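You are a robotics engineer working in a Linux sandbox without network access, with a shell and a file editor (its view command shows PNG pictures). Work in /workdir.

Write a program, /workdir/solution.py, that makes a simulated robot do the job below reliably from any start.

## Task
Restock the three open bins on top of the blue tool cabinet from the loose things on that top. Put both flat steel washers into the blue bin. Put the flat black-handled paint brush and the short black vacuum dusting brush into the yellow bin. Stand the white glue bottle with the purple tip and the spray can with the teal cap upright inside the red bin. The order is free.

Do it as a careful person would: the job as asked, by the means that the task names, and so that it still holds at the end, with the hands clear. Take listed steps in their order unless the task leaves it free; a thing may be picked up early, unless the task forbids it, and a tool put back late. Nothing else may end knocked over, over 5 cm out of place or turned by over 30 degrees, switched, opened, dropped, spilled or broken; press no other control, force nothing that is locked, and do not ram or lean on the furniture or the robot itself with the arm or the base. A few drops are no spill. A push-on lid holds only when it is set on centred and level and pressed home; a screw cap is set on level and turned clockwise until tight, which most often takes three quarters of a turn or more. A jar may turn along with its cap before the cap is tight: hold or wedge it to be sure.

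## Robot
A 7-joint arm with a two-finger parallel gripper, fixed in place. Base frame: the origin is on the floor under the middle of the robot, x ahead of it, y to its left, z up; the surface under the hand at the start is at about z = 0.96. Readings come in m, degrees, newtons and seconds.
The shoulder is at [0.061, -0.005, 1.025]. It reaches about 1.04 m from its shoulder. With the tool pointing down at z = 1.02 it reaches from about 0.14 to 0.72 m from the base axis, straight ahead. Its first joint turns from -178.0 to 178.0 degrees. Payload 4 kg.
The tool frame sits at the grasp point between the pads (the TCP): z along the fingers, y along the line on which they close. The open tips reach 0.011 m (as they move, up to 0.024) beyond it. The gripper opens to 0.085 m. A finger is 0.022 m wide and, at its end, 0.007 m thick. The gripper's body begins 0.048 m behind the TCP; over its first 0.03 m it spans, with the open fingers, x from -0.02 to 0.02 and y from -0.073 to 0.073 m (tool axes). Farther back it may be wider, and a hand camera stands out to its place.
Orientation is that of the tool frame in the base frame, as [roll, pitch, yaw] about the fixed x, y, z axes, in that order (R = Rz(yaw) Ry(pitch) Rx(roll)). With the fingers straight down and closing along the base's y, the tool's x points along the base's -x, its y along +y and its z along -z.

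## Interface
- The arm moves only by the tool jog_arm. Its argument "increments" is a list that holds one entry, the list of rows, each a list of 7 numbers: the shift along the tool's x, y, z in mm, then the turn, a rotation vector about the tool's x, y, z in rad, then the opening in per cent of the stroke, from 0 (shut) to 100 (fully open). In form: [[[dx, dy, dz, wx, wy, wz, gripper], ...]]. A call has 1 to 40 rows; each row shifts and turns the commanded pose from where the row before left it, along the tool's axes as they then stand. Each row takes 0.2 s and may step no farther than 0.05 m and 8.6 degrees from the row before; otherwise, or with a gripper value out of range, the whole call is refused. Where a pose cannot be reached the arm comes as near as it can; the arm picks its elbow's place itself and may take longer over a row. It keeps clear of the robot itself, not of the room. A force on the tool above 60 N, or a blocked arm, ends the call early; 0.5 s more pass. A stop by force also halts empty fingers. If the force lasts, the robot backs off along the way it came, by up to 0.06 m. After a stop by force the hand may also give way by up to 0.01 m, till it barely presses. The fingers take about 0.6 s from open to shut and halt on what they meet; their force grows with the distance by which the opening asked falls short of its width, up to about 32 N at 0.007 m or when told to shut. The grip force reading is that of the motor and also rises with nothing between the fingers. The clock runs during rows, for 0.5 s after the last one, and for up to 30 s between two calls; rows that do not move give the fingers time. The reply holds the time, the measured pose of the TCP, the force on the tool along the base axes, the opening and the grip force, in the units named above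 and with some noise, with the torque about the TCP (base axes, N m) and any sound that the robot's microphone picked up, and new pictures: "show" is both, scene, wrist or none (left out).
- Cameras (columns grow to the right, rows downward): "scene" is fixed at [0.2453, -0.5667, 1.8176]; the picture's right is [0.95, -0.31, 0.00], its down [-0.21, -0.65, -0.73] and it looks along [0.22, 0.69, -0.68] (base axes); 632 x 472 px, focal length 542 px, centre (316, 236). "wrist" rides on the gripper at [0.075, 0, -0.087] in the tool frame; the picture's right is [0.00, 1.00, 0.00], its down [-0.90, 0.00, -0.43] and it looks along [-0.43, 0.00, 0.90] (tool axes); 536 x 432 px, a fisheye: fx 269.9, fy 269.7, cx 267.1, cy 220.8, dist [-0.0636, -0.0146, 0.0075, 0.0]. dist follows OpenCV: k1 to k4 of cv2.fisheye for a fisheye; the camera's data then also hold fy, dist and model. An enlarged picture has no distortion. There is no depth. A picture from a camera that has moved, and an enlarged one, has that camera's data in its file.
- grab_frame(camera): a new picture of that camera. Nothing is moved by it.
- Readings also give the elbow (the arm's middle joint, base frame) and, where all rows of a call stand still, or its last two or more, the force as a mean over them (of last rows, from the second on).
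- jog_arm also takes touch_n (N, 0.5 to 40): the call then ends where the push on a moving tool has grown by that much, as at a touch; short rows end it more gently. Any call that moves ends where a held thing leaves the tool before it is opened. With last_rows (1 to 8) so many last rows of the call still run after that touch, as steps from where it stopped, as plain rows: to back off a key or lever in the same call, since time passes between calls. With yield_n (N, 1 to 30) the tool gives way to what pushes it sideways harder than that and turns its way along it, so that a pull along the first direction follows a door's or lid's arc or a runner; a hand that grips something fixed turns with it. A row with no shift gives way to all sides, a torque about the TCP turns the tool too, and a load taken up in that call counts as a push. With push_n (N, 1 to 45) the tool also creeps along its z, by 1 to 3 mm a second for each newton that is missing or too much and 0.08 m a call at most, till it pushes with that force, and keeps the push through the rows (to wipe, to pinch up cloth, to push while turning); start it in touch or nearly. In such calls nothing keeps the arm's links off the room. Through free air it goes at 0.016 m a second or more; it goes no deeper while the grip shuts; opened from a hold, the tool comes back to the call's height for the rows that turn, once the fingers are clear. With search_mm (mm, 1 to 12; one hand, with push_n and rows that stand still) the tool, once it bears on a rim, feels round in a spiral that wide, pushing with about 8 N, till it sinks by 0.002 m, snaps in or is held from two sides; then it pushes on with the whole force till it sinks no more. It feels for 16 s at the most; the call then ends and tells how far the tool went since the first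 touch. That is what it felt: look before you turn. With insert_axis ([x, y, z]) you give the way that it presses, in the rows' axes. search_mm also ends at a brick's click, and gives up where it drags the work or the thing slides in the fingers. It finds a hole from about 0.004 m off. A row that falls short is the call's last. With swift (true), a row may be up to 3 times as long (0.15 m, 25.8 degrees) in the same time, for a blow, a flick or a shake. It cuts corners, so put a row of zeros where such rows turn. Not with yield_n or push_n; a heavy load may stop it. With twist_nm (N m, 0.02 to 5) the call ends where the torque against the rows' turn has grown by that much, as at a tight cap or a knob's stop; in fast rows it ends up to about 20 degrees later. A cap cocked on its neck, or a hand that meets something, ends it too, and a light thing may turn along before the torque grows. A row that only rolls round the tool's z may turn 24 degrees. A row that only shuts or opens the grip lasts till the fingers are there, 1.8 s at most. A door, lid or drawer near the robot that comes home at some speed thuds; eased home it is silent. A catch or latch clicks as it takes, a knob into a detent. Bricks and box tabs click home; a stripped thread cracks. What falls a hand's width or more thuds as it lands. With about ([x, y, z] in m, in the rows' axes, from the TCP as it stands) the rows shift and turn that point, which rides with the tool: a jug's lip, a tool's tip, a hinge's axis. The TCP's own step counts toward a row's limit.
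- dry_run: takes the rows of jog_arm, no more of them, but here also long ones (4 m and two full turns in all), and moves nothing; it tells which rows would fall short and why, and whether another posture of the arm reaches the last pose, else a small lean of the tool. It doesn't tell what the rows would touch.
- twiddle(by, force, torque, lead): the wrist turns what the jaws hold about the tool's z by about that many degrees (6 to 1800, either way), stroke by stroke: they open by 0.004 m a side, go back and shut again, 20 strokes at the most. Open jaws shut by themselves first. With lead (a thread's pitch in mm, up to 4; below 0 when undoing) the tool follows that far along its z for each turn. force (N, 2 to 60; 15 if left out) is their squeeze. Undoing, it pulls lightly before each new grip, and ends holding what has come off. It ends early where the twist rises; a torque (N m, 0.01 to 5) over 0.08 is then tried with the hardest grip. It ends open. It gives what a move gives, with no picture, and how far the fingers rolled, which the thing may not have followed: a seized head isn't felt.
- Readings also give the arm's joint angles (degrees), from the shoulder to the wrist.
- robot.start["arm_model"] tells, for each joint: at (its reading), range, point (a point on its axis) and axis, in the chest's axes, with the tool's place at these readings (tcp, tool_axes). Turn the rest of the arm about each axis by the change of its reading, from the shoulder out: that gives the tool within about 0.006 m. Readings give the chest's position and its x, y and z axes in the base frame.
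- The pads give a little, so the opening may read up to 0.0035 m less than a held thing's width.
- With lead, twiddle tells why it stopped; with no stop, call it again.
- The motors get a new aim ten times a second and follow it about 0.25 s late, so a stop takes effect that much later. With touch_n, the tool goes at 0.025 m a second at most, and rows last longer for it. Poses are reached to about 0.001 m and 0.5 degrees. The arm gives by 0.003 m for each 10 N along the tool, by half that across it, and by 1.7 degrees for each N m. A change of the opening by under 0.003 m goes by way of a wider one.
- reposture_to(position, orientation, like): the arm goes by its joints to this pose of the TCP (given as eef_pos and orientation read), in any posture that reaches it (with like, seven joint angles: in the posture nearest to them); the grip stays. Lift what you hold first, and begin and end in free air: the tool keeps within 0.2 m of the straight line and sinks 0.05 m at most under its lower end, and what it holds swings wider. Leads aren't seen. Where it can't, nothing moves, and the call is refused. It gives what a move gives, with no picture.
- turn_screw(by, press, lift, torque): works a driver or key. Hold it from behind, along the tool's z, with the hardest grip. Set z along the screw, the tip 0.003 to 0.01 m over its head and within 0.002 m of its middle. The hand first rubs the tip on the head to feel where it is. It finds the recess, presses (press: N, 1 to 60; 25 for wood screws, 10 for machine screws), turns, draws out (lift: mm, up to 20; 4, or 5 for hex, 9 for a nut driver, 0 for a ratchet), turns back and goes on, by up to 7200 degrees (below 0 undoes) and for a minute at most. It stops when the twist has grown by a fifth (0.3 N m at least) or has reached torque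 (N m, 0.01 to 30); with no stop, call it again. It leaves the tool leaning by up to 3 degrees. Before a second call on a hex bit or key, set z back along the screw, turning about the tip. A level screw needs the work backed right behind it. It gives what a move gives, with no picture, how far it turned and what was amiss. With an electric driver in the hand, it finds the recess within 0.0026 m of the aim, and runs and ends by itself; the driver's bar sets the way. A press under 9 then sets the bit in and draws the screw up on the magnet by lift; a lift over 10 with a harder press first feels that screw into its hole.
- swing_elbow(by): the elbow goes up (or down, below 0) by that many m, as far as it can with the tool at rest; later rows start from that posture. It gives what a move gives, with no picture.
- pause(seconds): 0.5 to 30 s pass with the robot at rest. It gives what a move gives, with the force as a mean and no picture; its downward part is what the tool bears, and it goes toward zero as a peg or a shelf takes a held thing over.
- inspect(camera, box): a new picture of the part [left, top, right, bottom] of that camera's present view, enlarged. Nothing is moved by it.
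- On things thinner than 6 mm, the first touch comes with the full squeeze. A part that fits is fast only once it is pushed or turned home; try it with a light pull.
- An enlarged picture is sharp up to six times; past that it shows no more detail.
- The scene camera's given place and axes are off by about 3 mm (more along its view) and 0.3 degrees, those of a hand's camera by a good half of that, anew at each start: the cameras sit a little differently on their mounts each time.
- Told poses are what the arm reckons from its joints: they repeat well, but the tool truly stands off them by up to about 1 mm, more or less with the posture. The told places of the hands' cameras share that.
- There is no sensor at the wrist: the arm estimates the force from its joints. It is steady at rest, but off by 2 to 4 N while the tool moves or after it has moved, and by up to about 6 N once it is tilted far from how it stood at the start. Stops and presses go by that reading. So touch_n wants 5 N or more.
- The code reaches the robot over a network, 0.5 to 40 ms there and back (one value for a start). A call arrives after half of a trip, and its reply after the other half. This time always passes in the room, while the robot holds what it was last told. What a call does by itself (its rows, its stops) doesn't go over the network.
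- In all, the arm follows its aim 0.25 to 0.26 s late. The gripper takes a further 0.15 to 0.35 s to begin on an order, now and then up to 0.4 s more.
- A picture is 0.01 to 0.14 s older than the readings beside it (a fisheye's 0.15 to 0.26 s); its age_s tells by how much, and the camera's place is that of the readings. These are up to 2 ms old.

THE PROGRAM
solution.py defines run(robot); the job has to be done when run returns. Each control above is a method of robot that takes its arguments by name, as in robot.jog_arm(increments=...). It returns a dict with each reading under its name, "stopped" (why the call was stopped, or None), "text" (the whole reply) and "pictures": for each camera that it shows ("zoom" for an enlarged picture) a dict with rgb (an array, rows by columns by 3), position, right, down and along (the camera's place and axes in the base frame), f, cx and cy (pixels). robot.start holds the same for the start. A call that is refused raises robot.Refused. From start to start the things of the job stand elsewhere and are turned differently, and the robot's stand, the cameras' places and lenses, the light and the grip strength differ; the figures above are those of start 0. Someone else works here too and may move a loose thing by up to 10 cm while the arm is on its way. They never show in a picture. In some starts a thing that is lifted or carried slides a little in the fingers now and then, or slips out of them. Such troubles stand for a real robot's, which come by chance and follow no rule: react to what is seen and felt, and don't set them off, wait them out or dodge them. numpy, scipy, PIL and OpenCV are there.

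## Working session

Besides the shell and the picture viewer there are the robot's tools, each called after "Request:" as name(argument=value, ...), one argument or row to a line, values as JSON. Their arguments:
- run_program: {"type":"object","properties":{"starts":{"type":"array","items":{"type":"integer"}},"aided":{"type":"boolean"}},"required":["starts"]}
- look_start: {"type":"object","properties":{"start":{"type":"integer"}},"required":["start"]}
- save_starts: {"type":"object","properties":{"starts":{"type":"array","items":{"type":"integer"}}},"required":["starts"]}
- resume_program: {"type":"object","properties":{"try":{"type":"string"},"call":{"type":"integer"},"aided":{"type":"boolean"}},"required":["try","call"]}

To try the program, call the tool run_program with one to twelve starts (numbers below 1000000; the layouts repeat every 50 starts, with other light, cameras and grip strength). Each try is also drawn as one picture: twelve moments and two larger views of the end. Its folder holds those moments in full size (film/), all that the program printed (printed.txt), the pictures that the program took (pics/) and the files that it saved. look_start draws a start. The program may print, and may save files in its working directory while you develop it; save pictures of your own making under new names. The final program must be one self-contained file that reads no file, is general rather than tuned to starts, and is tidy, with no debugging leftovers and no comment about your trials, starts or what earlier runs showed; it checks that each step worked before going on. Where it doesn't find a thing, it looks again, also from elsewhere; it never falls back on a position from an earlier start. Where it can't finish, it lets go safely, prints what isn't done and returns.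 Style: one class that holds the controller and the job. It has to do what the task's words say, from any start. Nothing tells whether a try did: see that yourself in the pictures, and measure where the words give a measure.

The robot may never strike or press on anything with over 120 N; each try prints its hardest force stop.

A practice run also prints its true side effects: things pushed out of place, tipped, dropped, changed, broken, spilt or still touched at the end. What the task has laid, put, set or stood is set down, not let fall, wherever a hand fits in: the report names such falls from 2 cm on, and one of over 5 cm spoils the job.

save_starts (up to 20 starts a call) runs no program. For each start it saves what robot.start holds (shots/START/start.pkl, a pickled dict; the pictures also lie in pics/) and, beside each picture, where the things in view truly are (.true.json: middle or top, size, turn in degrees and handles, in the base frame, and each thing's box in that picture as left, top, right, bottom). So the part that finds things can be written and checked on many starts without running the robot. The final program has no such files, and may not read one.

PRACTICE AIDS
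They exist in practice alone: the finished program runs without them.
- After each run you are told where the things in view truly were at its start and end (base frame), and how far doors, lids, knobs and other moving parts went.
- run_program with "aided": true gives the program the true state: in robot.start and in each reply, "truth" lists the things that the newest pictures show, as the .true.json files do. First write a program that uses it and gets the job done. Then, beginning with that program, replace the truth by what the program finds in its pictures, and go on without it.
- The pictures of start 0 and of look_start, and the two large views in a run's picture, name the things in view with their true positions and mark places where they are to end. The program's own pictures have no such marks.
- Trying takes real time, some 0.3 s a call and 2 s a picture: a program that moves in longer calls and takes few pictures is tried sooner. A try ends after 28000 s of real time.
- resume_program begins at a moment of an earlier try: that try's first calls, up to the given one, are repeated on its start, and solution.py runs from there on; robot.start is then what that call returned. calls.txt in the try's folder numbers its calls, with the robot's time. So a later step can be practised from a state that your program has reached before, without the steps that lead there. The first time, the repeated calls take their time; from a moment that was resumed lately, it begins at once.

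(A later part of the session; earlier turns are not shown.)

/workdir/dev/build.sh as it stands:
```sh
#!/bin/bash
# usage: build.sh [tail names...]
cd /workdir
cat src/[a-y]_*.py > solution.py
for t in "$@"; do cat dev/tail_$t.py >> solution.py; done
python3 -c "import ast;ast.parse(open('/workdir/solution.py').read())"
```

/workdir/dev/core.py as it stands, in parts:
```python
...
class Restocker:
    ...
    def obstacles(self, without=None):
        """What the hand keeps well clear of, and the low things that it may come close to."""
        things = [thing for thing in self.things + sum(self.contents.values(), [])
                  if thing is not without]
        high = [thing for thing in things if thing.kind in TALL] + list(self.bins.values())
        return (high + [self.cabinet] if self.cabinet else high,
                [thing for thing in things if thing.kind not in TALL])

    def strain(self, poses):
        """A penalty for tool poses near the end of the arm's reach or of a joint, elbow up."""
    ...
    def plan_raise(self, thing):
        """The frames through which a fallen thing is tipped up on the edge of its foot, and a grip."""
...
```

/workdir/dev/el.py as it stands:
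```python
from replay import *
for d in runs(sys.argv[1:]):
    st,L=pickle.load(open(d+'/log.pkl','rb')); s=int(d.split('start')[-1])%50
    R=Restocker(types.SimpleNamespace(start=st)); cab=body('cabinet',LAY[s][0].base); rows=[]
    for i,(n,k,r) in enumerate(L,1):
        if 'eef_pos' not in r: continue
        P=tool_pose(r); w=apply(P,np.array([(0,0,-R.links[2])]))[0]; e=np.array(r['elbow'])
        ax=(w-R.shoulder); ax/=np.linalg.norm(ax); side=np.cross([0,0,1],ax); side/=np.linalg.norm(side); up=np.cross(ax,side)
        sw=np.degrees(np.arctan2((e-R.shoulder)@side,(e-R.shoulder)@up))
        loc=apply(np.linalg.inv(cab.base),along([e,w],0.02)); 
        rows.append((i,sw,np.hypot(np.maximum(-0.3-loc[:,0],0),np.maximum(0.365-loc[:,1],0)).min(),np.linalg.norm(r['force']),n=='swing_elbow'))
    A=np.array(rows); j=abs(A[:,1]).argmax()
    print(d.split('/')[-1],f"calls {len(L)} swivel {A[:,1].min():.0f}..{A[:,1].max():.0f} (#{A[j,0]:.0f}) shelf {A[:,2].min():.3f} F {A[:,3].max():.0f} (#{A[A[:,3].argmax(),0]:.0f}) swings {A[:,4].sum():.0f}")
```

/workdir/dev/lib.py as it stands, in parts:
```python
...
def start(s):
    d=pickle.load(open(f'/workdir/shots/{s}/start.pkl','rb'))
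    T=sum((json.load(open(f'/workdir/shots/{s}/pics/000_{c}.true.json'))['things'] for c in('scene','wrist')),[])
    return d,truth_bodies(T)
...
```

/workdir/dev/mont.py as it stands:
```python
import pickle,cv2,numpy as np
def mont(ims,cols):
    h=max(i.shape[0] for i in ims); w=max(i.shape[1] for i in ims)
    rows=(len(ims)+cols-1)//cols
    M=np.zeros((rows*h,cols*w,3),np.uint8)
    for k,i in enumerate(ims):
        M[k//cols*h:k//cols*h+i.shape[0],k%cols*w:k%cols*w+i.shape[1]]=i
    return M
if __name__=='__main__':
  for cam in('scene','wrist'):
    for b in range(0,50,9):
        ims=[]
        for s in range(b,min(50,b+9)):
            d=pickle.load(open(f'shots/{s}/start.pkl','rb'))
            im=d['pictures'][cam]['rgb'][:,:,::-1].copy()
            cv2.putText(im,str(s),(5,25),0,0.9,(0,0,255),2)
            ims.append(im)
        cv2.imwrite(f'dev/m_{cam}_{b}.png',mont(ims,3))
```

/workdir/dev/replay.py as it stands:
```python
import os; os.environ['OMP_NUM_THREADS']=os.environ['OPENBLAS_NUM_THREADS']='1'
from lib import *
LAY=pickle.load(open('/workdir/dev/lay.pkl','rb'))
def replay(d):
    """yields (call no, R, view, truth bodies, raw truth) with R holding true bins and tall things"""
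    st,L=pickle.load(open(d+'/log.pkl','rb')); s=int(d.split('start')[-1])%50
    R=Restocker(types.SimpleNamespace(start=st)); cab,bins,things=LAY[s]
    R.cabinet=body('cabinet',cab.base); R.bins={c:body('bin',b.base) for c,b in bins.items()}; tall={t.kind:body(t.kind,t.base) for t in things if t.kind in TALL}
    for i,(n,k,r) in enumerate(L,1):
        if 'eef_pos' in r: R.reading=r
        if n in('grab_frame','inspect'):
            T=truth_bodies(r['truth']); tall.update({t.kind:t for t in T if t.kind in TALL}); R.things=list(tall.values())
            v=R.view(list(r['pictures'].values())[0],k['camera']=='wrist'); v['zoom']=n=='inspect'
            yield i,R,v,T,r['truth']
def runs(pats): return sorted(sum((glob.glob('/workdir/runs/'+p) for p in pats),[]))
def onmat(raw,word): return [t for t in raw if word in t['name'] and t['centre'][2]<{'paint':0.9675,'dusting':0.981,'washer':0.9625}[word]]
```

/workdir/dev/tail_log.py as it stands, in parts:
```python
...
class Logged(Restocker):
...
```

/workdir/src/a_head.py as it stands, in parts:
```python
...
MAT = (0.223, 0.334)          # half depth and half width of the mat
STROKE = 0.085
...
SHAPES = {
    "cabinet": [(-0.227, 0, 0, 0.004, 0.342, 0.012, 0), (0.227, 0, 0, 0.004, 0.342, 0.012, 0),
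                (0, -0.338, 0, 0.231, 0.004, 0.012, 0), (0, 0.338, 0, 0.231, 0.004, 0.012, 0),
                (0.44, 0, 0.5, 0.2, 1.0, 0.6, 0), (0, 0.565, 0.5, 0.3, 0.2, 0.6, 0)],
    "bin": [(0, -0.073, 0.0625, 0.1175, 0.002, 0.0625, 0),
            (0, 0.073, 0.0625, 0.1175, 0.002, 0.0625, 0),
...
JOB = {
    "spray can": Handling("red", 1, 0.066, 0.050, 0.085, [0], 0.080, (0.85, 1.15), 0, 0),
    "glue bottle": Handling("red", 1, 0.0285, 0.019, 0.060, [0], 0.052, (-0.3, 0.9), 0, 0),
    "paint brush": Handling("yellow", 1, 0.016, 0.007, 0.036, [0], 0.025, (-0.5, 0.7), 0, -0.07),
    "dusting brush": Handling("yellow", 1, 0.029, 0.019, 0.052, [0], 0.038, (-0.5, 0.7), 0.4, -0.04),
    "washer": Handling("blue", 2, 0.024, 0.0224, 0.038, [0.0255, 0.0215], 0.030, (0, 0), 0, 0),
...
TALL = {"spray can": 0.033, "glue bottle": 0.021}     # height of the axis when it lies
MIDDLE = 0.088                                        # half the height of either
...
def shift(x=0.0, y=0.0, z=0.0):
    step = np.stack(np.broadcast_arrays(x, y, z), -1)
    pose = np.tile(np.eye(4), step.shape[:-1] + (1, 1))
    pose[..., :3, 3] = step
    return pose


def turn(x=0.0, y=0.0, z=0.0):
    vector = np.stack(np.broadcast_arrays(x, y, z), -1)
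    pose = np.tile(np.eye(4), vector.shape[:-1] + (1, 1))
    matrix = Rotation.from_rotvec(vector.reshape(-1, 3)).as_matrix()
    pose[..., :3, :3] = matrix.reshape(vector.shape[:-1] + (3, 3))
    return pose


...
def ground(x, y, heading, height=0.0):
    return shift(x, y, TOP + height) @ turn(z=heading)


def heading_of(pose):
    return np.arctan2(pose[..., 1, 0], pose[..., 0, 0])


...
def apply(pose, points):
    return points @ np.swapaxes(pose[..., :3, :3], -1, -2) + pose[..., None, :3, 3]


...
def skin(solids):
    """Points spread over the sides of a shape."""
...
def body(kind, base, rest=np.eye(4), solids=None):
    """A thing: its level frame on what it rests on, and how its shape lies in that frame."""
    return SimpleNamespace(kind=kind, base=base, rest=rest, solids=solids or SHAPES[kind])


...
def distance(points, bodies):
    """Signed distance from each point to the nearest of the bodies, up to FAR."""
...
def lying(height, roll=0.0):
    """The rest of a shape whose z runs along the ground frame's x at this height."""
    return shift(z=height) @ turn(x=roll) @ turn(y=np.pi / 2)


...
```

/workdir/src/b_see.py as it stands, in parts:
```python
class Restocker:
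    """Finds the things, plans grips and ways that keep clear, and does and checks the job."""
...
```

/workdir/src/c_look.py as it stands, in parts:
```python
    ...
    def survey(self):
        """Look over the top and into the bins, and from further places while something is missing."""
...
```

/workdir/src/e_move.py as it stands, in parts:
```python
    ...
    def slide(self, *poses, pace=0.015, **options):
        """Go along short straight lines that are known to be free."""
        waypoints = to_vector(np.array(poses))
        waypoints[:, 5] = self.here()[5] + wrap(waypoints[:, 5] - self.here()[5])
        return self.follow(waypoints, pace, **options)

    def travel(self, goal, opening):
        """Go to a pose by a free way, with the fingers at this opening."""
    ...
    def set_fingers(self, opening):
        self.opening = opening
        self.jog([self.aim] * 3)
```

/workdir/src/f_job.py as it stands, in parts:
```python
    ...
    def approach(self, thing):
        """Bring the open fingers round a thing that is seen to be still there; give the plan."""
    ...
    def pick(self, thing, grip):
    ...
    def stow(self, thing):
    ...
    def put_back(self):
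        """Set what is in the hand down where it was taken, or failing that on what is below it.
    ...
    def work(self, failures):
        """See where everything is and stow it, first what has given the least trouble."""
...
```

```bash
cd /workdir; python3 dev/ev.py '025_*' | cut -c1-500; grep -c DOUBT runs/025_*/notes.txt | tr '\n' ' '; echo; cd dev; python3 el.py '025_*'; cd ..; grep -h -B1 reposture runs/025_start121/notes.txt | cut -c1-400 | sed -E "s/\{[^}]*\}//" | head -12;  grep -B12 -m1 "TROUBLE" runs/025_start118/notes.txt | cut -c1-260; grep -A400 -m1 TROUBLE runs/025_start118/notes.txt | grep "flat washer blue"
```

```text
== 025_start115 grip 45: #116 paint fell [0, 0, -7] tilt 23>0 d20 w25
== 025_start116 grip 39: 
== 025_start117 grip 22: 
== 025_start118 grip 29: #71 glue slid [-2, 0, 5] tilt 0>0 d291 w29; #171 washer moved [-10, -4, 3] tilt 0>12 d172 w21; #174 washer fell [211, -86, -26] tilt 0>0 d251 w85
== 025_start119 grip 35: 
== 025_start121 grip 34: 
runs/025_start115/notes.txt:1 runs/025_start116/notes.txt:1 runs/025_start117/notes.txt:0 runs/025_start118/notes.txt:0 runs/025_start119/notes.txt:1 runs/025_start121/notes.txt:0 
025_start115 calls 203 swivel -12..16 (#112) shelf 0.147 F 9 (#191) swings 0
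025_start116 calls 184 swivel -43..16 (#35) shelf 0.146 F 7 (#173) swings 0
025_start117 calls 185 swivel -49..9 (#35) shelf 0.128 F 7 (#101) swings 0
025_start118 calls 533 swivel -16..43 (#71) shelf 0.189 F 7 (#168) swings 0
025_start119 calls 193 swivel -34..39 (#52) shelf 0.123 F 6 (#101) swings 0
025_start121 calls 195 swivel -4..37 (#52) shelf 0.169 F 10 (#89) swings 0
#52 jog_arm 7  t 75.9 [0.6662, -0.1786, 1.22] [179.8, -25.2, -16.3] F [1.1, -4.1, -1.6] w 0.0848 0.0 q [4, 33, 55, 42, -36, 90, 15]  
#53 reposture_to   t 78.1 [0.6665, -0.1788, 1.2201] [179.7, -24.9, -16.3] F [0.6, -3.9, -0.9] w 0.0848 0.0 q [-7, 30, 24, 41, -15, 86, 6]  
    [35] round spray can 0.101 0.04 0.182 0.011
    [35] round glue bottle 0.119 0.042 0.274 0.012
    [35] flat washer None [0.93]
    [35] again washer [0.47, 0.124, 0.96] 0.001
#166 jog_arm 10 {'touch_n': 6} t 265.2 [0.4716, 0.125, 0.9828] [-180.0, 0.0, 51.9] F [-0.8, 0.3, 1.9] w 0.0384 0.0 q [10, 20, -10, 94, 4, 66, 32] stopped in row 7: the force on the tool changed by as much as was asked; the commanded pose now lies on the row's 
#167 jog_arm 3  t 266.4 [0.4716, 0.125, 0.9827] [-180.0, 0.0, 51.9] F [-0.7, 0.3, 3.9] w 0.0384 0.0 q [10, 20, -10, 94, 4, 66, 32]  
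#168 jog_arm 3  t 268.3 [0.4723, 0.1253, 0.9841] [-180.0, -0.1, 51.9] F [-2.2, -0.5, 6.1] w 0.024 1.9 q [10, 20, -10, 94, 4, 66, 32]  
#169 jog_arm 3  t 269.8 [0.4722, 0.1253, 0.9842] [179.9, -0.2, 51.9] F [-1.0, 0.0, 5.3] w 0.024 10.2 q [9, 20, -10, 94, 4, 66, 32]  
#170 jog_arm 8  t 272.0 [0.4721, 0.1248, 1.0139] [-180.0, -0.1, 51.9] F [-1.6, -0.7, -1.2] w 0.024 10.4 q [9, 19, -10, 90, 3, 71, 32]  
    [36] placing [0.021, 0.011, 0.64, 0.093, 0.124, 0.0, -0.005, -0.007, 0.165] 0.188
    [37] way [0.049, -0.008, 0.119, 0.004, -0.012, 0.004, 0.002, -0.009] 0.0
#171 jog_arm 16  t 276.5 [0.6997, 0.0402, 1.1357] [177.4, -14.5, 38.8] F [0.0, -0.9, -0.2] w 0.0212 0.0 q [-2, 40, -6, 34, -2, 93, 36] stopped in row 14: the held thing left the tool; the commanded pose is now the measured one 
    [37] TROUBLE the washer slipped out of the fingers
    [38] flat washer blue [0.68, 0.15]
    [42] flat washer blue [0.7, 0.17]
    [44] flat washer blue [0.69, 0.18]
    [48] flat washer blue [0.71]
```

```bash
cd /workdir; for r in 115 116 119; do grep -h -B3 DOUBT runs/025_start$r/notes.txt | cut -c1-150; done; cat > dev/tail_fall.py <<'E'


class Dev(Logged):
    def run(s):
        s.survey()
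        rng=np.random.default_rng(int(s.robot.start['pictures']['scene']['rgb'].sum()))
        kind=KIND
        th=[t for t in s.things if t.kind==kind][0]
        grip,_=s.approach(th); s.pick(th,grip)
        hi,lo=s.obstacles(); rest=lying(0.03)
        A=rng.uniform(-np.pi,np.pi,400); P=s.cabinet.base@shift(rng.uniform(-0.19,-0.03,400),rng.uniform(-0.3,0.1,400))@turn(z=A)
        room=distance(apply(P@rest,skin(th.solids)),hi).min(-1); k=np.argmax(np.minimum(room,0.012)); a=heading_of(P[k])
        F=ground(*P[k][:2,3],0); D=lambda t,z:shift(z=z)@F@turn(z=a)@turn(y=t)@turn(z=-a)@turn(z=heading_of(th.base))@grip
        s.travel(D(0,0.04),0); s.slide(D(0.5,0.04)); s.held=None; s.set_fingers(STROKE); s.slide(shift(z=0.1)@s.aim)
        print('toppled toward',round(np.degrees(a)))
        for k in list(JOB):
            if k not in TALL: JOB[k]=JOB[k]._replace(count=0) if False else JOB[k]
        real=s.is_done; s.is_done=lambda t: t.kind!=kind or real(t)
        Logged.run(s)
KIND='glue bottle'
E
dev/build.sh log fall
```

```text
    [29] round glue bottle 0.6 0.229 1.229 0.134
    [29] flat paint brush None [0.23, 0.21, 0.21]
    [29] again paint brush None None
    [29] DOUBT paint brush
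    [24] round glue bottle 0.084 0.066 0.324 0.004
    [24] flat paint brush None [0.27, 0.25, 0.25]
    [24] again paint brush None None
    [24] DOUBT paint brush
    [23] round glue bottle 0.072 0.047 0.332 0.004
    [23] flat paint brush None [0.44, 0.32]
    [23] again paint brush None None
    [23] DOUBT paint brush
```

Request:
run_program(
  starts=[120,122,123,124],
  aided=true,
)

```text
start 120: the program ran to its end; ended at 55 s after 43 calls; force stops 0; side effects: glue is still touched; picture: runs/026_start120/film.png
truly, at the start (base frame, m): washer middle [0.545, 0.012, 0.961], turned -40.0 degrees; parts bin middle [0.707, 0.03, 1.022], turned -90.0 degrees; washer middle [0.424, -0.087, 0.961], turned 84.0 degrees; black-handled paint brush middle [0.581, 0.15, 0.966], turned -90.0 degrees; parts bin middle [0.707, 0.25, 1.022], turned -90.0 degrees; black dusting brush attachment middle [0.508, 0.252, 0.979], turned -87.0 degrees; glue bottle middle [0.436, 0.086, 1.047], turned -115.0 degrees; contact cleaner can middle [0.486, -0.047, 1.041], turned 170.0 degrees; lid middle [0.486, -0.047, 1.113], turned 170.0 degrees; parts bin middle [0.698, -0.158, 1.022], turned 80.0 degrees
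truly, at the end (base frame, m): washer middle [0.545, 0.012, 0.961], turned -40.0 degrees; parts bin middle [0.707, 0.03, 1.022], turned -90.0 degrees; washer middle [0.424, -0.087, 0.961], turned 84.0 degrees; black-handled paint brush middle [0.581, 0.15, 0.966], turned -90.0 degrees; parts bin middle [0.707, 0.25, 1.022], turned -90.0 degrees; black dusting brush attachment middle [0.508, 0.252, 0.979], turned -87.0 degrees; glue bottle middle [0.436, 0.086, 1.077], turned -115.0 degrees; contact cleaner can middle [0.486, -0.047, 1.041], turned 170.0 degrees; lid middle [0.486, -0.047, 1.113], turned 170.0 degrees; top tool cabinet drawer middle [0.508, 0.03, 0.841], slid to 0.0 (shut 0.0, open 0.375); toothbrush middle [0.705, 0.208, 0.972], turned 0.0 degrees; parts bin middle [0.698, -0.158, 1.022], turned 80.0 degrees
truly, parts that move: top tool cabinet drawer slides from 0 (shut) to 375 (open) mm: 0 at the start, 0 to 0 on the way, 0 at the end; second tool cabinet drawer slides from 0 (shut) to 375 (open) mm: 0 at the start, 0 to 0 on the way, 0 at the end
Traceback (most recent call last):
  File "solution.py", line 1358, in run
    try: Dev(spy).run()
         ~~~~~~~~~~~~^^
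  File "solution.py", line 1376, in run
    s.travel(D(0,0.04),0); s.slide(D(0.5,0.04)); s.held=None; s.set_fingers(STROKE); s.slide(shift(z=0.1)@s.aim)
    ~~~~~~~~^^^^^^^^^^^^^
  File "solution.py", line 1113, in travel
    waypoints = self.plan_way(goal, max(opening, self.reading["gripper_width"]))
  File "solution.py", line 1055, in plan_way
    raise RuntimeError("there is no free way for the hand")
RuntimeError: there is no free way for the hand

start 122: the program ran to its end; ended at 222 s after 263 calls; force stops 0; side effects: glue tipped; glue was dropped, not set down; picture: runs/026_start122/film.png
truly, at the start (base frame, m): washer middle [0.519, 0.004, 0.961], turned 153.0 degrees; parts bin middle [0.656, 0.012, 1.022], turned -92.0 degrees; washer middle [0.436, 0.103, 0.961], turned -167.0 degrees; black-handled paint brush middle [0.581, 0.15, 0.966], turned -90.0 degrees; parts bin middle [0.707, 0.25, 1.022], turned -90.0 degrees; black dusting brush attachment middle [0.508, 0.252, 0.979], turned -87.0 degrees; glue bottle middle [0.43, 0.009, 1.047], turned -36.0 degrees; contact cleaner can middle [0.43, -0.095, 1.041], turned 116.0 degrees; lid middle [0.43, -0.095, 1.113], turned 116.0 degrees; parts bin middle [0.645, -0.182, 1.022], turned 75.0 degrees
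truly, at the end (base frame, m): washer middle [0.519, 0.004, 0.961], turned 153.0 degrees; parts bin middle [0.656, 0.012, 1.022], turned -92.0 degrees; washer middle [0.436, 0.103, 0.961], turned -167.0 degrees; black-handled paint brush middle [0.581, 0.15, 0.966], turned -90.0 degrees; parts bin middle [0.707, 0.25, 1.022], turned -90.0 degrees; black dusting brush attachment middle [0.508, 0.252, 0.979], turned -87.0 degrees; glue bottle middle [0.465, 0.002, 0.981], turned 4.0 degrees; parts bin top [0.645, -0.182, 0.964], turned 75.0 degrees; contact cleaner can middle [0.43, -0.095, 1.041], turned 116.0 degrees; lid middle [0.43, -0.095, 1.113], turned 116.0 degrees; parts bin middle [0.645, -0.182, 1.022], turned 75.0 degrees; toothbrush middle [0.705, 0.208, 0.972], turned 0.0 degrees; top tool cabinet drawer middle [0.508, 0.03, 0.841], slid to 0.0 (shut 0.0, open 0.375)
truly, parts that move: top tool cabinet drawer slides from 0 (shut) to 375 (open) mm: 0 at the start, 0 to 0 on the way, 0 at the end; second tool cabinet drawer slides from 0 (shut) to 375 (open) mm: 0 at the start, 0 to 0 on the way, 0 at the end
toppled toward -86
Looking again: the hand has no room to stand the glue bottle up.
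Looking again: the hand has no room to stand the glue bottle up.
Looking again: the hand has no room to stand the glue bottle up.
Looking again: the hand has no room to stand the glue bottle up.
Looking again: the hand has no room to stand the glue bottle up.
Looking again: the hand has no room to stand the glue bottle up.
Not done: 1 spray can for the red bin.
Not done: 1 glue bottle for the red bin.
Not done: 1 paint brush for the yellow bin.
Not done: 1 dusting brush for the yellow bin.
Not done: 2 washer for the blue bin.

start 123: the program ran to its end; ended at 58 s after 43 calls; force stops 0; side effects: glue is still touched; picture: runs/026_start123/film.png
truly, at the start (base frame, m): washer middle [0.53, -0.002, 0.961], turned 111.0 degrees; parts bin middle [0.757, 0.08, 1.022], turned -90.0 degrees; washer middle [0.601, 0.064, 0.961], turned 49.0 degrees; black-handled paint brush middle [0.57, 0.174, 0.966], turned -158.0 degrees; parts bin middle [0.757, 0.3, 1.022], turned -90.0 degrees; black dusting brush attachment middle [0.558, 0.302, 0.979], turned -87.0 degrees; glue bottle middle [0.474, -0.082, 1.047], turned 76.0 degrees; parts bin top [0.754, -0.166, 0.964], turned 97.0 degrees; contact cleaner can middle [0.576, -0.139, 1.041], turned 170.0 degrees
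truly, at the end (base frame, m): washer middle [0.53, -0.002, 0.961], turned 111.0 degrees; parts bin middle [0.757, 0.08, 1.022], turned -90.0 degrees; washer middle [0.601, 0.064, 0.961], turned 49.0 degrees; black-handled paint brush middle [0.57, 0.174, 0.966], turned -158.0 degrees; parts bin middle [0.757, 0.3, 1.022], turned -90.0 degrees; black dusting brush attachment middle [0.558, 0.302, 0.979], turned -87.0 degrees; glue bottle middle [0.476, -0.082, 1.048], turned 72.0 degrees; parts bin top [0.754, -0.166, 0.964], turned 97.0 degrees; contact cleaner can middle [0.576, -0.139, 1.041], turned 170.0 degrees; lid middle [0.576, -0.139, 1.113], turned 170.0 degrees; parts bin middle [0.754, -0.166, 1.022], turned 97.0 degrees; top tool cabinet drawer middle [0.558, 0.08, 0.841], slid to 0.0 (shut 0.0, open 0.375)
truly, parts that move: top tool cabinet drawer slides from 0 (shut) to 375 (open) mm: 0 at the start, 0 to 0 on the way, 0 at the end
Traceback (most recent call last):
  File "solution.py", line 1358, in run
    try: Dev(spy).run()
         ~~~~~~~~~~~~^^
  File "solution.py", line 1371, in run
    grip,_=s.approach(th); s.pick(th,grip)
                           ~~~~~~^^^^^^^^^
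  File "solution.py", line 1222, in pick
    self.slide(shift(z=LIFT) @ goal, pace=0.006)
    ~~~~~~~~~~^^^^^^^^^^^^^^^^^^^^^^^^^^^^^^^^^^
  File "solution.py", line 1107, in slide
    return self.follow(waypoints, pace, **options)
           ~~~~~~~~~~~^^^^^^^^^^^^^^^^^^^^^^^^^^^^
  File "solution.py", line 1101, in follow
    return all(self.jog(poses[first:first + 40], **options) for first in range(0, len(poses), 40))
  File "solution.py", line 1101, in <genexpr>
    return all(self.jog(poses[first:first + 40], **options) for first in range(0, len(poses), 40))
               ~~~~~~~~^^^^^^^^^^^^^^^^^^^^^^^^^^^^^^^^^^^^
  File "solution.py", line 1087, in jog
    raise RuntimeError(f"the {kind} slipped out of the fingers")
RuntimeError: the glue bottle slipped out of the fingers

start 124: the program ran to its end; ended at 123 s after 100 calls; force stops 0; side effects: none; picture: runs/026_start124/film.png
truly, at the start (base frame, m): washer middle [0.423, 0.159, 0.961], turned 139.0 degrees; parts bin middle [0.707, -0.02, 1.022], turned -90.0 degrees; washer middle [0.417, 0.087, 0.961], turned -11.0 degrees; black-handled paint brush middle [0.581, 0.1, 0.966], turned -90.0 degrees; parts bin middle [0.707, 0.2, 1.022], turned -90.0 degrees; black dusting brush attachment middle [0.508, 0.202, 0.979], turned -87.0 degrees; glue bottle middle [0.474, 0.022, 1.047], turned -104.0 degrees; parts bin top [0.677, -0.197, 0.964], turned -90.0 degrees; contact cleaner can middle [0.469, -0.307, 1.041], turned 112.0 degrees
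truly, at the end (base frame, m): washer middle [0.423, 0.159, 0.961], turned 139.0 degrees; parts bin middle [0.707, -0.02, 1.022], turned -90.0 degrees; washer middle [0.417, 0.087, 0.961], turned -11.0 degrees; black-handled paint brush middle [0.581, 0.1, 0.966], turned -90.0 degrees; parts bin middle [0.707, 0.2, 1.022], turned -90.0 degrees; black dusting brush attachment middle [0.508, 0.202, 0.979], turned -87.0 degrees; glue bottle middle [0.727, -0.179, 1.051], turned -60.0 degrees; parts bin top [0.677, -0.197, 0.964], turned -90.0 degrees; contact cleaner can middle [0.469, -0.307, 1.041], turned 112.0 degrees; lid middle [0.469, -0.307, 1.113], turned 112.0 degrees; parts bin middle [0.677, -0.197, 1.022], turned -90.0 degrees; top tool cabinet drawer middle [0.508, -0.02, 0.841], slid to 0.0 (shut 0.0, open 0.375)
truly, parts that move: top tool cabinet drawer slides from 0 (shut) to 375 (open) mm: 0 at the start, 0 to 0 on the way, 0 at the end; second tool cabinet drawer slides from 0 (shut) to 375 (open) mm: 0 at the start, 0 to 0 on the way, 0 at the end
toppled toward 49
Not done: 1 spray can for the red bin.
Not done: 1 paint brush for the yellow bin.
Not done: 1 dusting brush for the yellow bin.
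Not done: 2 washer for the blue bin.
```

```bash
cd /workdir; grep -h "lying\|raise\|ADD glue" runs/026_start122/notes.txt | head -8 | cut -c1-200; grep -h -B4 -A14 "raise" runs/026_start124/notes.txt | cut -c1-200; cd dev; python3 - <<'E'
from replay import *
from mont import mont
ims=[]
for d,key in(('026_start122','raise'),('026_start124','raise')):
    N=open(f'../runs/{d}/notes.txt').read().split('\n'); j=[i for i,l in enumerate(N) if '] raise' in l][0]
    n=[int(l.split()[0][1:]) for l in N[:j] if l.startswith('#')][-1]
    st,L=pickle.load(open(f'../runs/{d}/log.pkl','rb'))
    for k in (n-1,n): ims.append(cv2.resize(list(L[k-1][2]['pictures'].values())[0]['rgb'][...,::-1],(536,432)))
cv2.imwrite('v.png',mont(ims,2))
E
```

```text
    [7] ADD glue bottle [0.427, 0.01, 0.96] -0.722
    [23] lying glue bottle 0.373
    [23] ADD glue bottle [0.462, 0.004, 0.96] -84.699
    [24] lying glue bottle 0.263
    [26] raise glue bottle [1.4, 0.312, 0.074, 0.001] 1105.549
    [27] lying glue bottle 0.406
    [27] ADD glue bottle [0.461, 0.003, 0.96] -84.102
    [28] lying glue bottle 0.295Traceback (most recent call last):
  File "<stdin>", line 5, in <module>
IndexError: list index out of range
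```

View /workdir/dev/v.png

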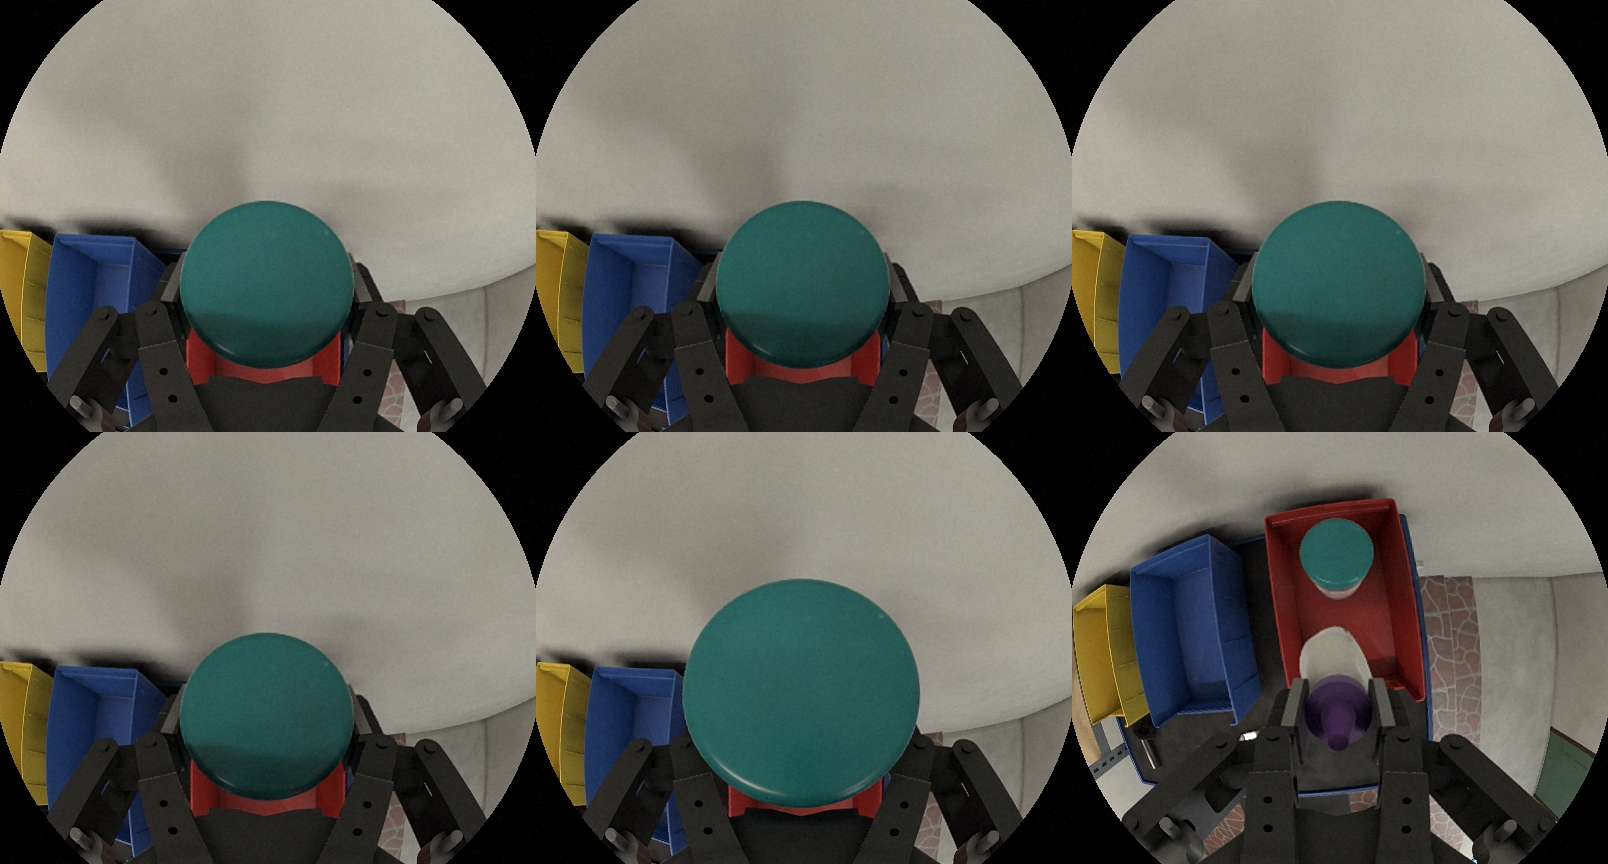

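```bash
cd /workdir/dev; cat > traise.py <<'E'
from replay import *
def one(a):
    s,kind=a; d,T=start(s); R=Restocker(types.SimpleNamespace(start=d)); cab,bins,things=LAY[s]; rng=np.random.default_rng(s)
    R.cabinet=body('cabinet',cab.base); R.bins={c:body('bin',b.base) for c,b in bins.items()}
    R.things=[body(t.kind,t.base,t.rest) for t in things if t.kind not in('spray can',kind)]
    o=[t for t in things if t.kind==kind][0]; rest=lying(TALL[kind])@shift(z=-MIDDLE); hi,lo=R.obstacles()
    for _ in range(3000):
        b=ground(*(o.base[:2,3]+rng.normal(0,0.06,2)),rng.uniform(-np.pi,np.pi))
        if distance(apply(b@rest,skin(SHAPES[kind])),hi).min()>0 and (abs((np.linalg.inv(cab.base)@b)[:2,3])<MAT).all(): break
    th=body(kind,b,rest); R.things.append(th); N=[]; R.note=lambda *w:N.append(w)
    try: R.plan_raise(th)
    except RuntimeError: pass
    return kind[0],s,round(np.degrees(heading_of(b))),N[-1][2].round(2).tolist(),round(N[-1][3],1)
if __name__=='__main__':
    from multiprocessing import Pool
    for kind in TALL:
        O=Pool(2).map(one,[(s,kind) for s in range(30)])
        print(kind,'ok',sum(o[4]<=30 for o in O),'of',len(O)); print(' '.join(f"[{o[2]} p{o[3][0]} c{o[4]:.0f}]" for o in sorted(O,key=lambda o:o[2])))
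E
time python3 traise.py
```

```text
spray can ok 24 of 30
[-170 p1.07 c8] [-170 p0.85 c4] [-161 p0.89 c1] [-143 p0.87 c2] [-136 p-0.89 c2] [-97 p-0.88 c3] [-90 p1.11 c1] [-71 p-1.27 c28] [-58 p1.33 c4] [-57 p1.18 c2] [-47 p-1.4 c9] [-28 p1.4 c13] [-24 p-1.4 c32] [-6 p1.17 c2] [7 p-1.4 c4] [12 p-1.32 c0] [18 p1.26 c7] [20 p-1.4 c0] [21 p1.4 c33] [23 p-1.4 c38] [26 p-1.25 c0] [33 p-1.4 c1142] [37 p-1.38 c0] [69 p-1.18 c0] [76 p1.32 c46] [120 p-1.4 c176] [126 p0.91 c4] [134 p-1.05 c4] [161 p0.96 c5] [171 p0.95 c2]
glue bottle ok 23 of 30
[-134 p-1.4 c21] [-131 p-1.23 c1] [-128 p-1.4 c15] [-113 p0.89 c1] [-112 p-1.36 c12] [-102 p0.96 c0] [-96 p-1.09 c66] [-83 p-1.01 c1] [-81 p-0.91 c0] [-74 p-1.08 c0] [-61 p1.17 c178] [-12 p1.37 c251] [-9 p1.29 c3] [7 p1.4 c82] [15 p1.27 c6] [23 p-1.4 c37] [26 p-1.4 c0] [37 p-1.35 c135] [74 p0.94 c132] [76 p1.25 c0] [85 p1.4 c3] [86 p1.34 c1] [96 p1.27 c1] [99 p1.4 c21] [113 p0.9 c1] [113 p0.87 c2] [125 p0.9 c1] [161 p1.4 c22] [161 p-1.05 c5] [171 p-1.08 c3]
real	0m28.520s
user	0m51.064s
sys	0m2.219s
```

```bash
cd /workdir; cat > dev/tail_fall.py <<'E'


class Dev(Logged):
    def run(s):
        s.survey()
        rng=np.random.default_rng(int(s.robot.start['pictures']['scene']['rgb'].sum()))
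        kind=KIND
        try:
            if kind=='glue bottle': s.stow([t for t in s.things if t.kind=='spray can'][0])
            th=[t for t in s.things if t.kind==kind][0]
            grip,_=s.approach(th); s.pick(th,grip)
            hi,lo=s.obstacles(); A=rng.uniform(-np.pi,np.pi,60); F=ground(*th.base[:2,3],0)
            room=distance(apply(F@turn(z=A)@lying(0.05),skin(th.solids)),hi).min(-1)
            inside=(abs((np.linalg.inv(s.cabinet.base)@F@turn(z=A)@shift(0.17))[:,:2,3])<MAT).all(1)
            G=shift(z=0.035)@F@turn(z=A)@turn(y=0.6)@turn(z=-A)@turn(z=heading_of(th.base))@grip
            k=np.argmax(np.minimum(room,0.005)+np.minimum(s.room(G,STROKE,hi),0.005)-0.01*np.maximum(s.strain(G),1)+inside)
            s.slide(G[k]); s.held=None; s.set_fingers(STROKE); s.slide(shift(z=0.1)@s.aim)
            print('toppled toward',round(np.degrees(A[k])))
        except RuntimeError as e: print('preamble',e)
        real=s.is_done; s.is_done=lambda t: t.kind!=kind or real(t)
        try: s.work(dict.fromkeys(JOB,0))
        except RuntimeError as e:
            print(e)
            if s.held: s.put_back()
            s.work(dict.fromkeys(JOB,0))
KIND='glue bottle'
E
dev/build.sh log fall
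```

```text
(no output)
```

Request:
run_program(
  starts=[120,122,124,125],
  aided=true,
)

```text
start 120: the program ran to its end; ended at 156 s after 125 calls; force stops 0; side effects: none; picture: runs/027_start120/film.png
truly, at the start (base frame, m): washer middle [0.545, 0.012, 0.961], turned -40.0 degrees; parts bin middle [0.707, 0.03, 1.022], turned -90.0 degrees; washer middle [0.424, -0.087, 0.961], turned 84.0 degrees; black-handled paint brush middle [0.581, 0.15, 0.966], turned -90.0 degrees; parts bin middle [0.707, 0.25, 1.022], turned -90.0 degrees; black dusting brush attachment middle [0.508, 0.252, 0.979], turned -87.0 degrees; glue bottle middle [0.436, 0.086, 1.047], turned -115.0 degrees; contact cleaner can middle [0.486, -0.047, 1.041], turned 170.0 degrees; lid middle [0.486, -0.047, 1.113], turned 170.0 degrees; parts bin middle [0.698, -0.158, 1.022], turned 80.0 degrees
truly, at the end (base frame, m): washer middle [0.545, 0.012, 0.961], turned -40.0 degrees; parts bin middle [0.707, 0.03, 1.022], turned -90.0 degrees; washer middle [0.424, -0.087, 0.961], turned 84.0 degrees; black-handled paint brush middle [0.581, 0.15, 0.966], turned -90.0 degrees; parts bin middle [0.707, 0.25, 1.022], turned -90.0 degrees; black dusting brush attachment middle [0.508, 0.252, 0.979], turned -87.0 degrees; glue bottle middle [0.648, -0.135, 1.051], turned -108.0 degrees; parts bin top [0.698, -0.158, 0.964], turned 80.0 degrees; contact cleaner can middle [0.737, -0.163, 1.045], turned -153.0 degrees; lid middle [0.737, -0.163, 1.117], turned -153.0 degrees; parts bin middle [0.698, -0.158, 1.022], turned 80.0 degrees; top tool cabinet drawer middle [0.508, 0.03, 0.841], slid to 0.0 (shut 0.0, open 0.375)
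truly, parts that move: top tool cabinet drawer slides from 0 (shut) to 375 (open) mm: 0 at the start, 0 to 0 on the way, 0 at the end; second tool cabinet drawer slides from 0 (shut) to 375 (open) mm: 0 at the start, 0 to 0 on the way, 0 at the end
toppled toward -101

start 122: the program ran to its end; ended at 204 s after 139 calls; force stops 0; side effects: none; picture: runs/027_start122/film.png
truly, at the start (base frame, m): washer middle [0.519, 0.004, 0.961], turned 153.0 degrees; parts bin middle [0.656, 0.012, 1.022], turned -92.0 degrees; washer middle [0.436, 0.103, 0.961], turned -167.0 degrees; black-handled paint brush middle [0.581, 0.15, 0.966], turned -90.0 degrees; parts bin middle [0.707, 0.25, 1.022], turned -90.0 degrees; black dusting brush attachment middle [0.508, 0.252, 0.979], turned -87.0 degrees; glue bottle middle [0.43, 0.009, 1.047], turned -36.0 degrees; contact cleaner can middle [0.43, -0.095, 1.041], turned 116.0 degrees; lid middle [0.43, -0.095, 1.113], turned 116.0 degrees; parts bin middle [0.645, -0.182, 1.022], turned 75.0 degrees
truly, at the end (base frame, m): washer middle [0.519, 0.004, 0.961], turned 153.0 degrees; parts bin middle [0.656, 0.012, 1.022], turned -92.0 degrees; washer middle [0.436, 0.103, 0.961], turned -167.0 degrees; black-handled paint brush middle [0.581, 0.15, 0.966], turned -90.0 degrees; parts bin middle [0.707, 0.25, 1.022], turned -90.0 degrees; black dusting brush attachment middle [0.508, 0.252, 0.979], turned -87.0 degrees; glue bottle middle [0.597, -0.154, 1.051], turned 25.0 degrees; parts bin top [0.645, -0.182, 0.964], turned 75.0 degrees; contact cleaner can middle [0.686, -0.191, 1.045], turned 53.0 degrees; lid middle [0.686, -0.191, 1.117], turned 53.0 degrees; parts bin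 middle [0.645, -0.182, 1.022], turned 75.0 degrees; top tool cabinet drawer middle [0.508, 0.03, 0.841], slid to 0.0 (shut 0.0, open 0.375)
truly, parts that move: top tool cabinet drawer slides from 0 (shut) to 375 (open) mm: 0 at the start, 0 to 0 on the way, 0 at the end; second tool cabinet drawer slides from 0 (shut) to 375 (open) mm: 0 at the start, 0 to 0 on the way, 0 at the end
toppled toward -66

start 124: the program ran to its end; ended at 146 s after 137 calls; force stops 0; side effects: glue tipped; glue was dropped, not set down; picture: runs/027_start124/film.png
truly, at the start (base frame, m): washer middle [0.423, 0.159, 0.961], turned 139.0 degrees; parts bin middle [0.707, -0.02, 1.022], turned -90.0 degrees; washer middle [0.417, 0.087, 0.961], turned -11.0 degrees; black-handled paint brush middle [0.581, 0.1, 0.966], turned -90.0 degrees; parts bin middle [0.707, 0.2, 1.022], turned -90.0 degrees; black dusting brush attachment middle [0.508, 0.202, 0.979], turned -87.0 degrees; glue bottle middle [0.474, 0.022, 1.047], turned -104.0 degrees; parts bin top [0.677, -0.197, 0.964], turned -90.0 degrees; contact cleaner can middle [0.469, -0.307, 1.041], turned 112.0 degrees
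truly, at the end (base frame, m): washer middle [0.423, 0.159, 0.961], turned 139.0 degrees; parts bin middle [0.716, -0.022, 1.022], turned -88.0 degrees; washer middle [0.417, 0.087, 0.961], turned -11.0 degrees; black-handled paint brush middle [0.581, 0.1, 0.966], turned -90.0 degrees; parts bin middle [0.707, 0.2, 1.022], turned -90.0 degrees; black dusting brush attachment middle [0.508, 0.202, 0.979], turned -87.0 degrees; glue bottle middle [0.525, -0.031, 0.981], turned -141.0 degrees; parts bin top [0.677, -0.197, 0.964], turned -90.0 degrees; contact cleaner can middle [0.723, -0.2, 1.045], turned 85.0 degrees; lid middle [0.723, -0.2, 1.117], turned 85.0 degrees; parts bin middle [0.677, -0.197, 1.022], turned -90.0 degrees; toothbrush middle [0.705, 0.158, 0.972], turned 0.0 degrees; top tool cabinet drawer middle [0.508, -0.02, 0.841], slid to 0.0 (shut 0.0, open 0.375)
truly, parts that move: top tool cabinet drawer slides from 0 (shut) to 375 (open) mm: 0 at the start, 0 to 0 on the way, 0 at the end; second tool cabinet drawer slides from 0 (shut) to 375 (open) mm: 0 at the start, 0 to 0 on the way, 0 at the end
toppled toward -86
the hand has no room to stand the glue bottle up
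Traceback (most recent call last):
  File "solution.py", line 1383, in run
    try: s.work(dict.fromkeys(JOB,0))
         ~~~~~~^^^^^^^^^^^^^^^^^^^^^^
  File "solution.py", line 1295, in work
    self.stow(thing)
    ~~~~~~~~~^^^^^^^
  File "solution.py", line 1263, in stow
    grip, choice = self.approach(thing)
                   ~~~~~~~~~~~~~^^^^^^^
  File "solution.py", line 1160, in approach
    self.stand_up(thing)
    ~~~~~~~~~~~~~^^^^^^^
  File "solution.py", line 1182, in stand_up
    frames, grip = self.plan_raise(thing)
                   ~~~~~~~~~~~~~~~^^^^^^^
  File "solution.py", line 1004, in plan_raise
    raise RuntimeError(f"the hand has no room to stand the {thing.kind} up")
RuntimeError: the hand has no room to stand the glue bottle up

During handling of the above exception, another exception occurred:

Traceback (most recent call last):
  File "solution.py", line 1358, in run
    try: Dev(spy).run()
         ~~~~~~~~~~~~^^
  File "solution.py", line 1387, in run
    s.work(dict.fromkeys(JOB,0))
    ~~~~~~^^^^^^^^^^^^^^^^^^^^^^
  File "solution.py", line 1295, in work
    self.stow(thing)
    ~~~~~~~~~^^^^^^^
  File "solution.py", line 1263, in stow
    grip, choice = self.approach(thing)
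                   ~~~~~~~~~~~~~^^^^^^^
  File "solution.py", line 1160, in approach
    self.stand_up(thing)
    ~~~~~~~~~~~~~^^^^^^^
  File "solution.py", line 1182, in stand_up
    frames, grip = self.plan_raise(thing)
                   ~~~~~~~~~~~~~~~^^^^^^^
  File "solution.py", line 1004, in plan_raise
    raise RuntimeError(f"the hand has no room to stand the {thing.kind} up")
RuntimeError: the hand has no room to stand the glue bottle up

start 125: the program ran to its end; ended at 145 s after 135 calls; force stops 0; side effects: glue tipped; glue was dropped, not set down; picture: runs/027_start125/film.png
truly, at the start (base frame, m): washer middle [0.516, 0.21, 0.961], turned 146.0 degrees; parts bin middle [0.757, 0.03, 1.022], turned -90.0 degrees; washer middle [0.613, 0.065, 0.961], turned 174.0 degrees; black-handled paint brush middle [0.631, 0.15, 0.966], turned -90.0 degrees; parts bin middle [0.757, 0.25, 1.022], turned -90.0 degrees; black dusting brush attachment middle [0.558, 0.252, 0.979], turned -87.0 degrees; glue bottle middle [0.526, -0.172, 1.047], turned 171.0 degrees; parts bin top [0.725, -0.2, 0.964], turned -75.0 degrees; contact cleaner can middle [0.482, -0.262, 1.041], turned 4.0 degrees; lid middle [0.482, -0.262, 1.113], turned 4.0 degrees
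truly, at the end (base frame, m): washer middle [0.516, 0.21, 0.961], turned 146.0 degrees; parts bin middle [0.757, 0.03, 1.022], turned -90.0 degrees; washer middle [0.613, 0.065, 0.961], turned 174.0 degrees; black-handled paint brush middle [0.631, 0.15, 0.966], turned -90.0 degrees; parts bin middle [0.757, 0.25, 1.022], turned -90.0 degrees; black dusting brush attachment middle [0.558, 0.252, 0.979], turned -87.0 degrees; glue bottle middle [0.569, -0.067, 0.981], turned 155.0 degrees; parts bin top [0.725, -0.2, 0.964], turned -75.0 degrees; contact cleaner can middle [0.772, -0.187, 1.045], turned -18.0 degrees; lid middle [0.772, -0.187, 1.117], turned -18.0 degrees; parts bin middle [0.725, -0.2, 1.022], turned -75.0 degrees; top tool cabinet drawer middle [0.558, 0.03, 0.841], slid to 0.0 (shut 0.0, open 0.375); toothbrush middle [0.755, 0.208, 0.972], turned 0.0 degrees
truly, parts that move: top tool cabinet drawer slides from 0 (shut) to 375 (open) mm: 0 at the start, 0 to 0 on the way, 0 at the end; second tool cabinet drawer slides from 0 (shut) to 375 (open) mm: 0 at the start, 0 to 0 on the way, 0 at the end
toppled toward 71
the hand has no room to stand the glue bottle up
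Traceback (most recent call last):
  File "solution.py", line 1383, in run
    try: s.work(dict.fromkeys(JOB,0))
         ~~~~~~^^^^^^^^^^^^^^^^^^^^^^
  File "solution.py", line 1295, in work
    self.stow(thing)
    ~~~~~~~~~^^^^^^^
  File "solution.py", line 1263, in stow
    grip, choice = self.approach(thing)
                   ~~~~~~~~~~~~~^^^^^^^
  File "solution.py", line 1160, in approach
    self.stand_up(thing)
    ~~~~~~~~~~~~~^^^^^^^
  File "solution.py", line 1182, in stand_up
    frames, grip = self.plan_raise(thing)
                   ~~~~~~~~~~~~~~~^^^^^^^
  File "solution.py", line 1004, in plan_raise
    raise RuntimeError(f"the hand has no room to stand the {thing.kind} up")
RuntimeError: the hand has no room to stand the glue bottle up

During handling of the above exception, another exception occurred:

Traceback (most recent call last):
  File "solution.py", line 1358, in run
    try: Dev(spy).run()
         ~~~~~~~~~~~~^^
  File "solution.py", line 1387, in run
    s.work(dict.fromkeys(JOB,0))
    ~~~~~~^^^^^^^^^^^^^^^^^^^^^^
  File "solution.py", line 1295, in work
    self.stow(thing)
    ~~~~~~~~~^^^^^^^
  File "solution.py", line 1263, in stow
    grip, choice = self.approach(thing)
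                   ~~~~~~~~~~~~~^^^^^^^
  File "solution.py", line 1160, in approach
    self.stand_up(thing)
    ~~~~~~~~~~~~~^^^^^^^
  File "solution.py", line 1182, in stand_up
    frames, grip = self.plan_raise(thing)
                   ~~~~~~~~~~~~~~~^^^^^^^
  File "solution.py", line 1004, in plan_raise
    raise RuntimeError(f"the hand has no room to stand the {thing.kind} up")
RuntimeError: the hand has no room to stand the glue bottle up
```

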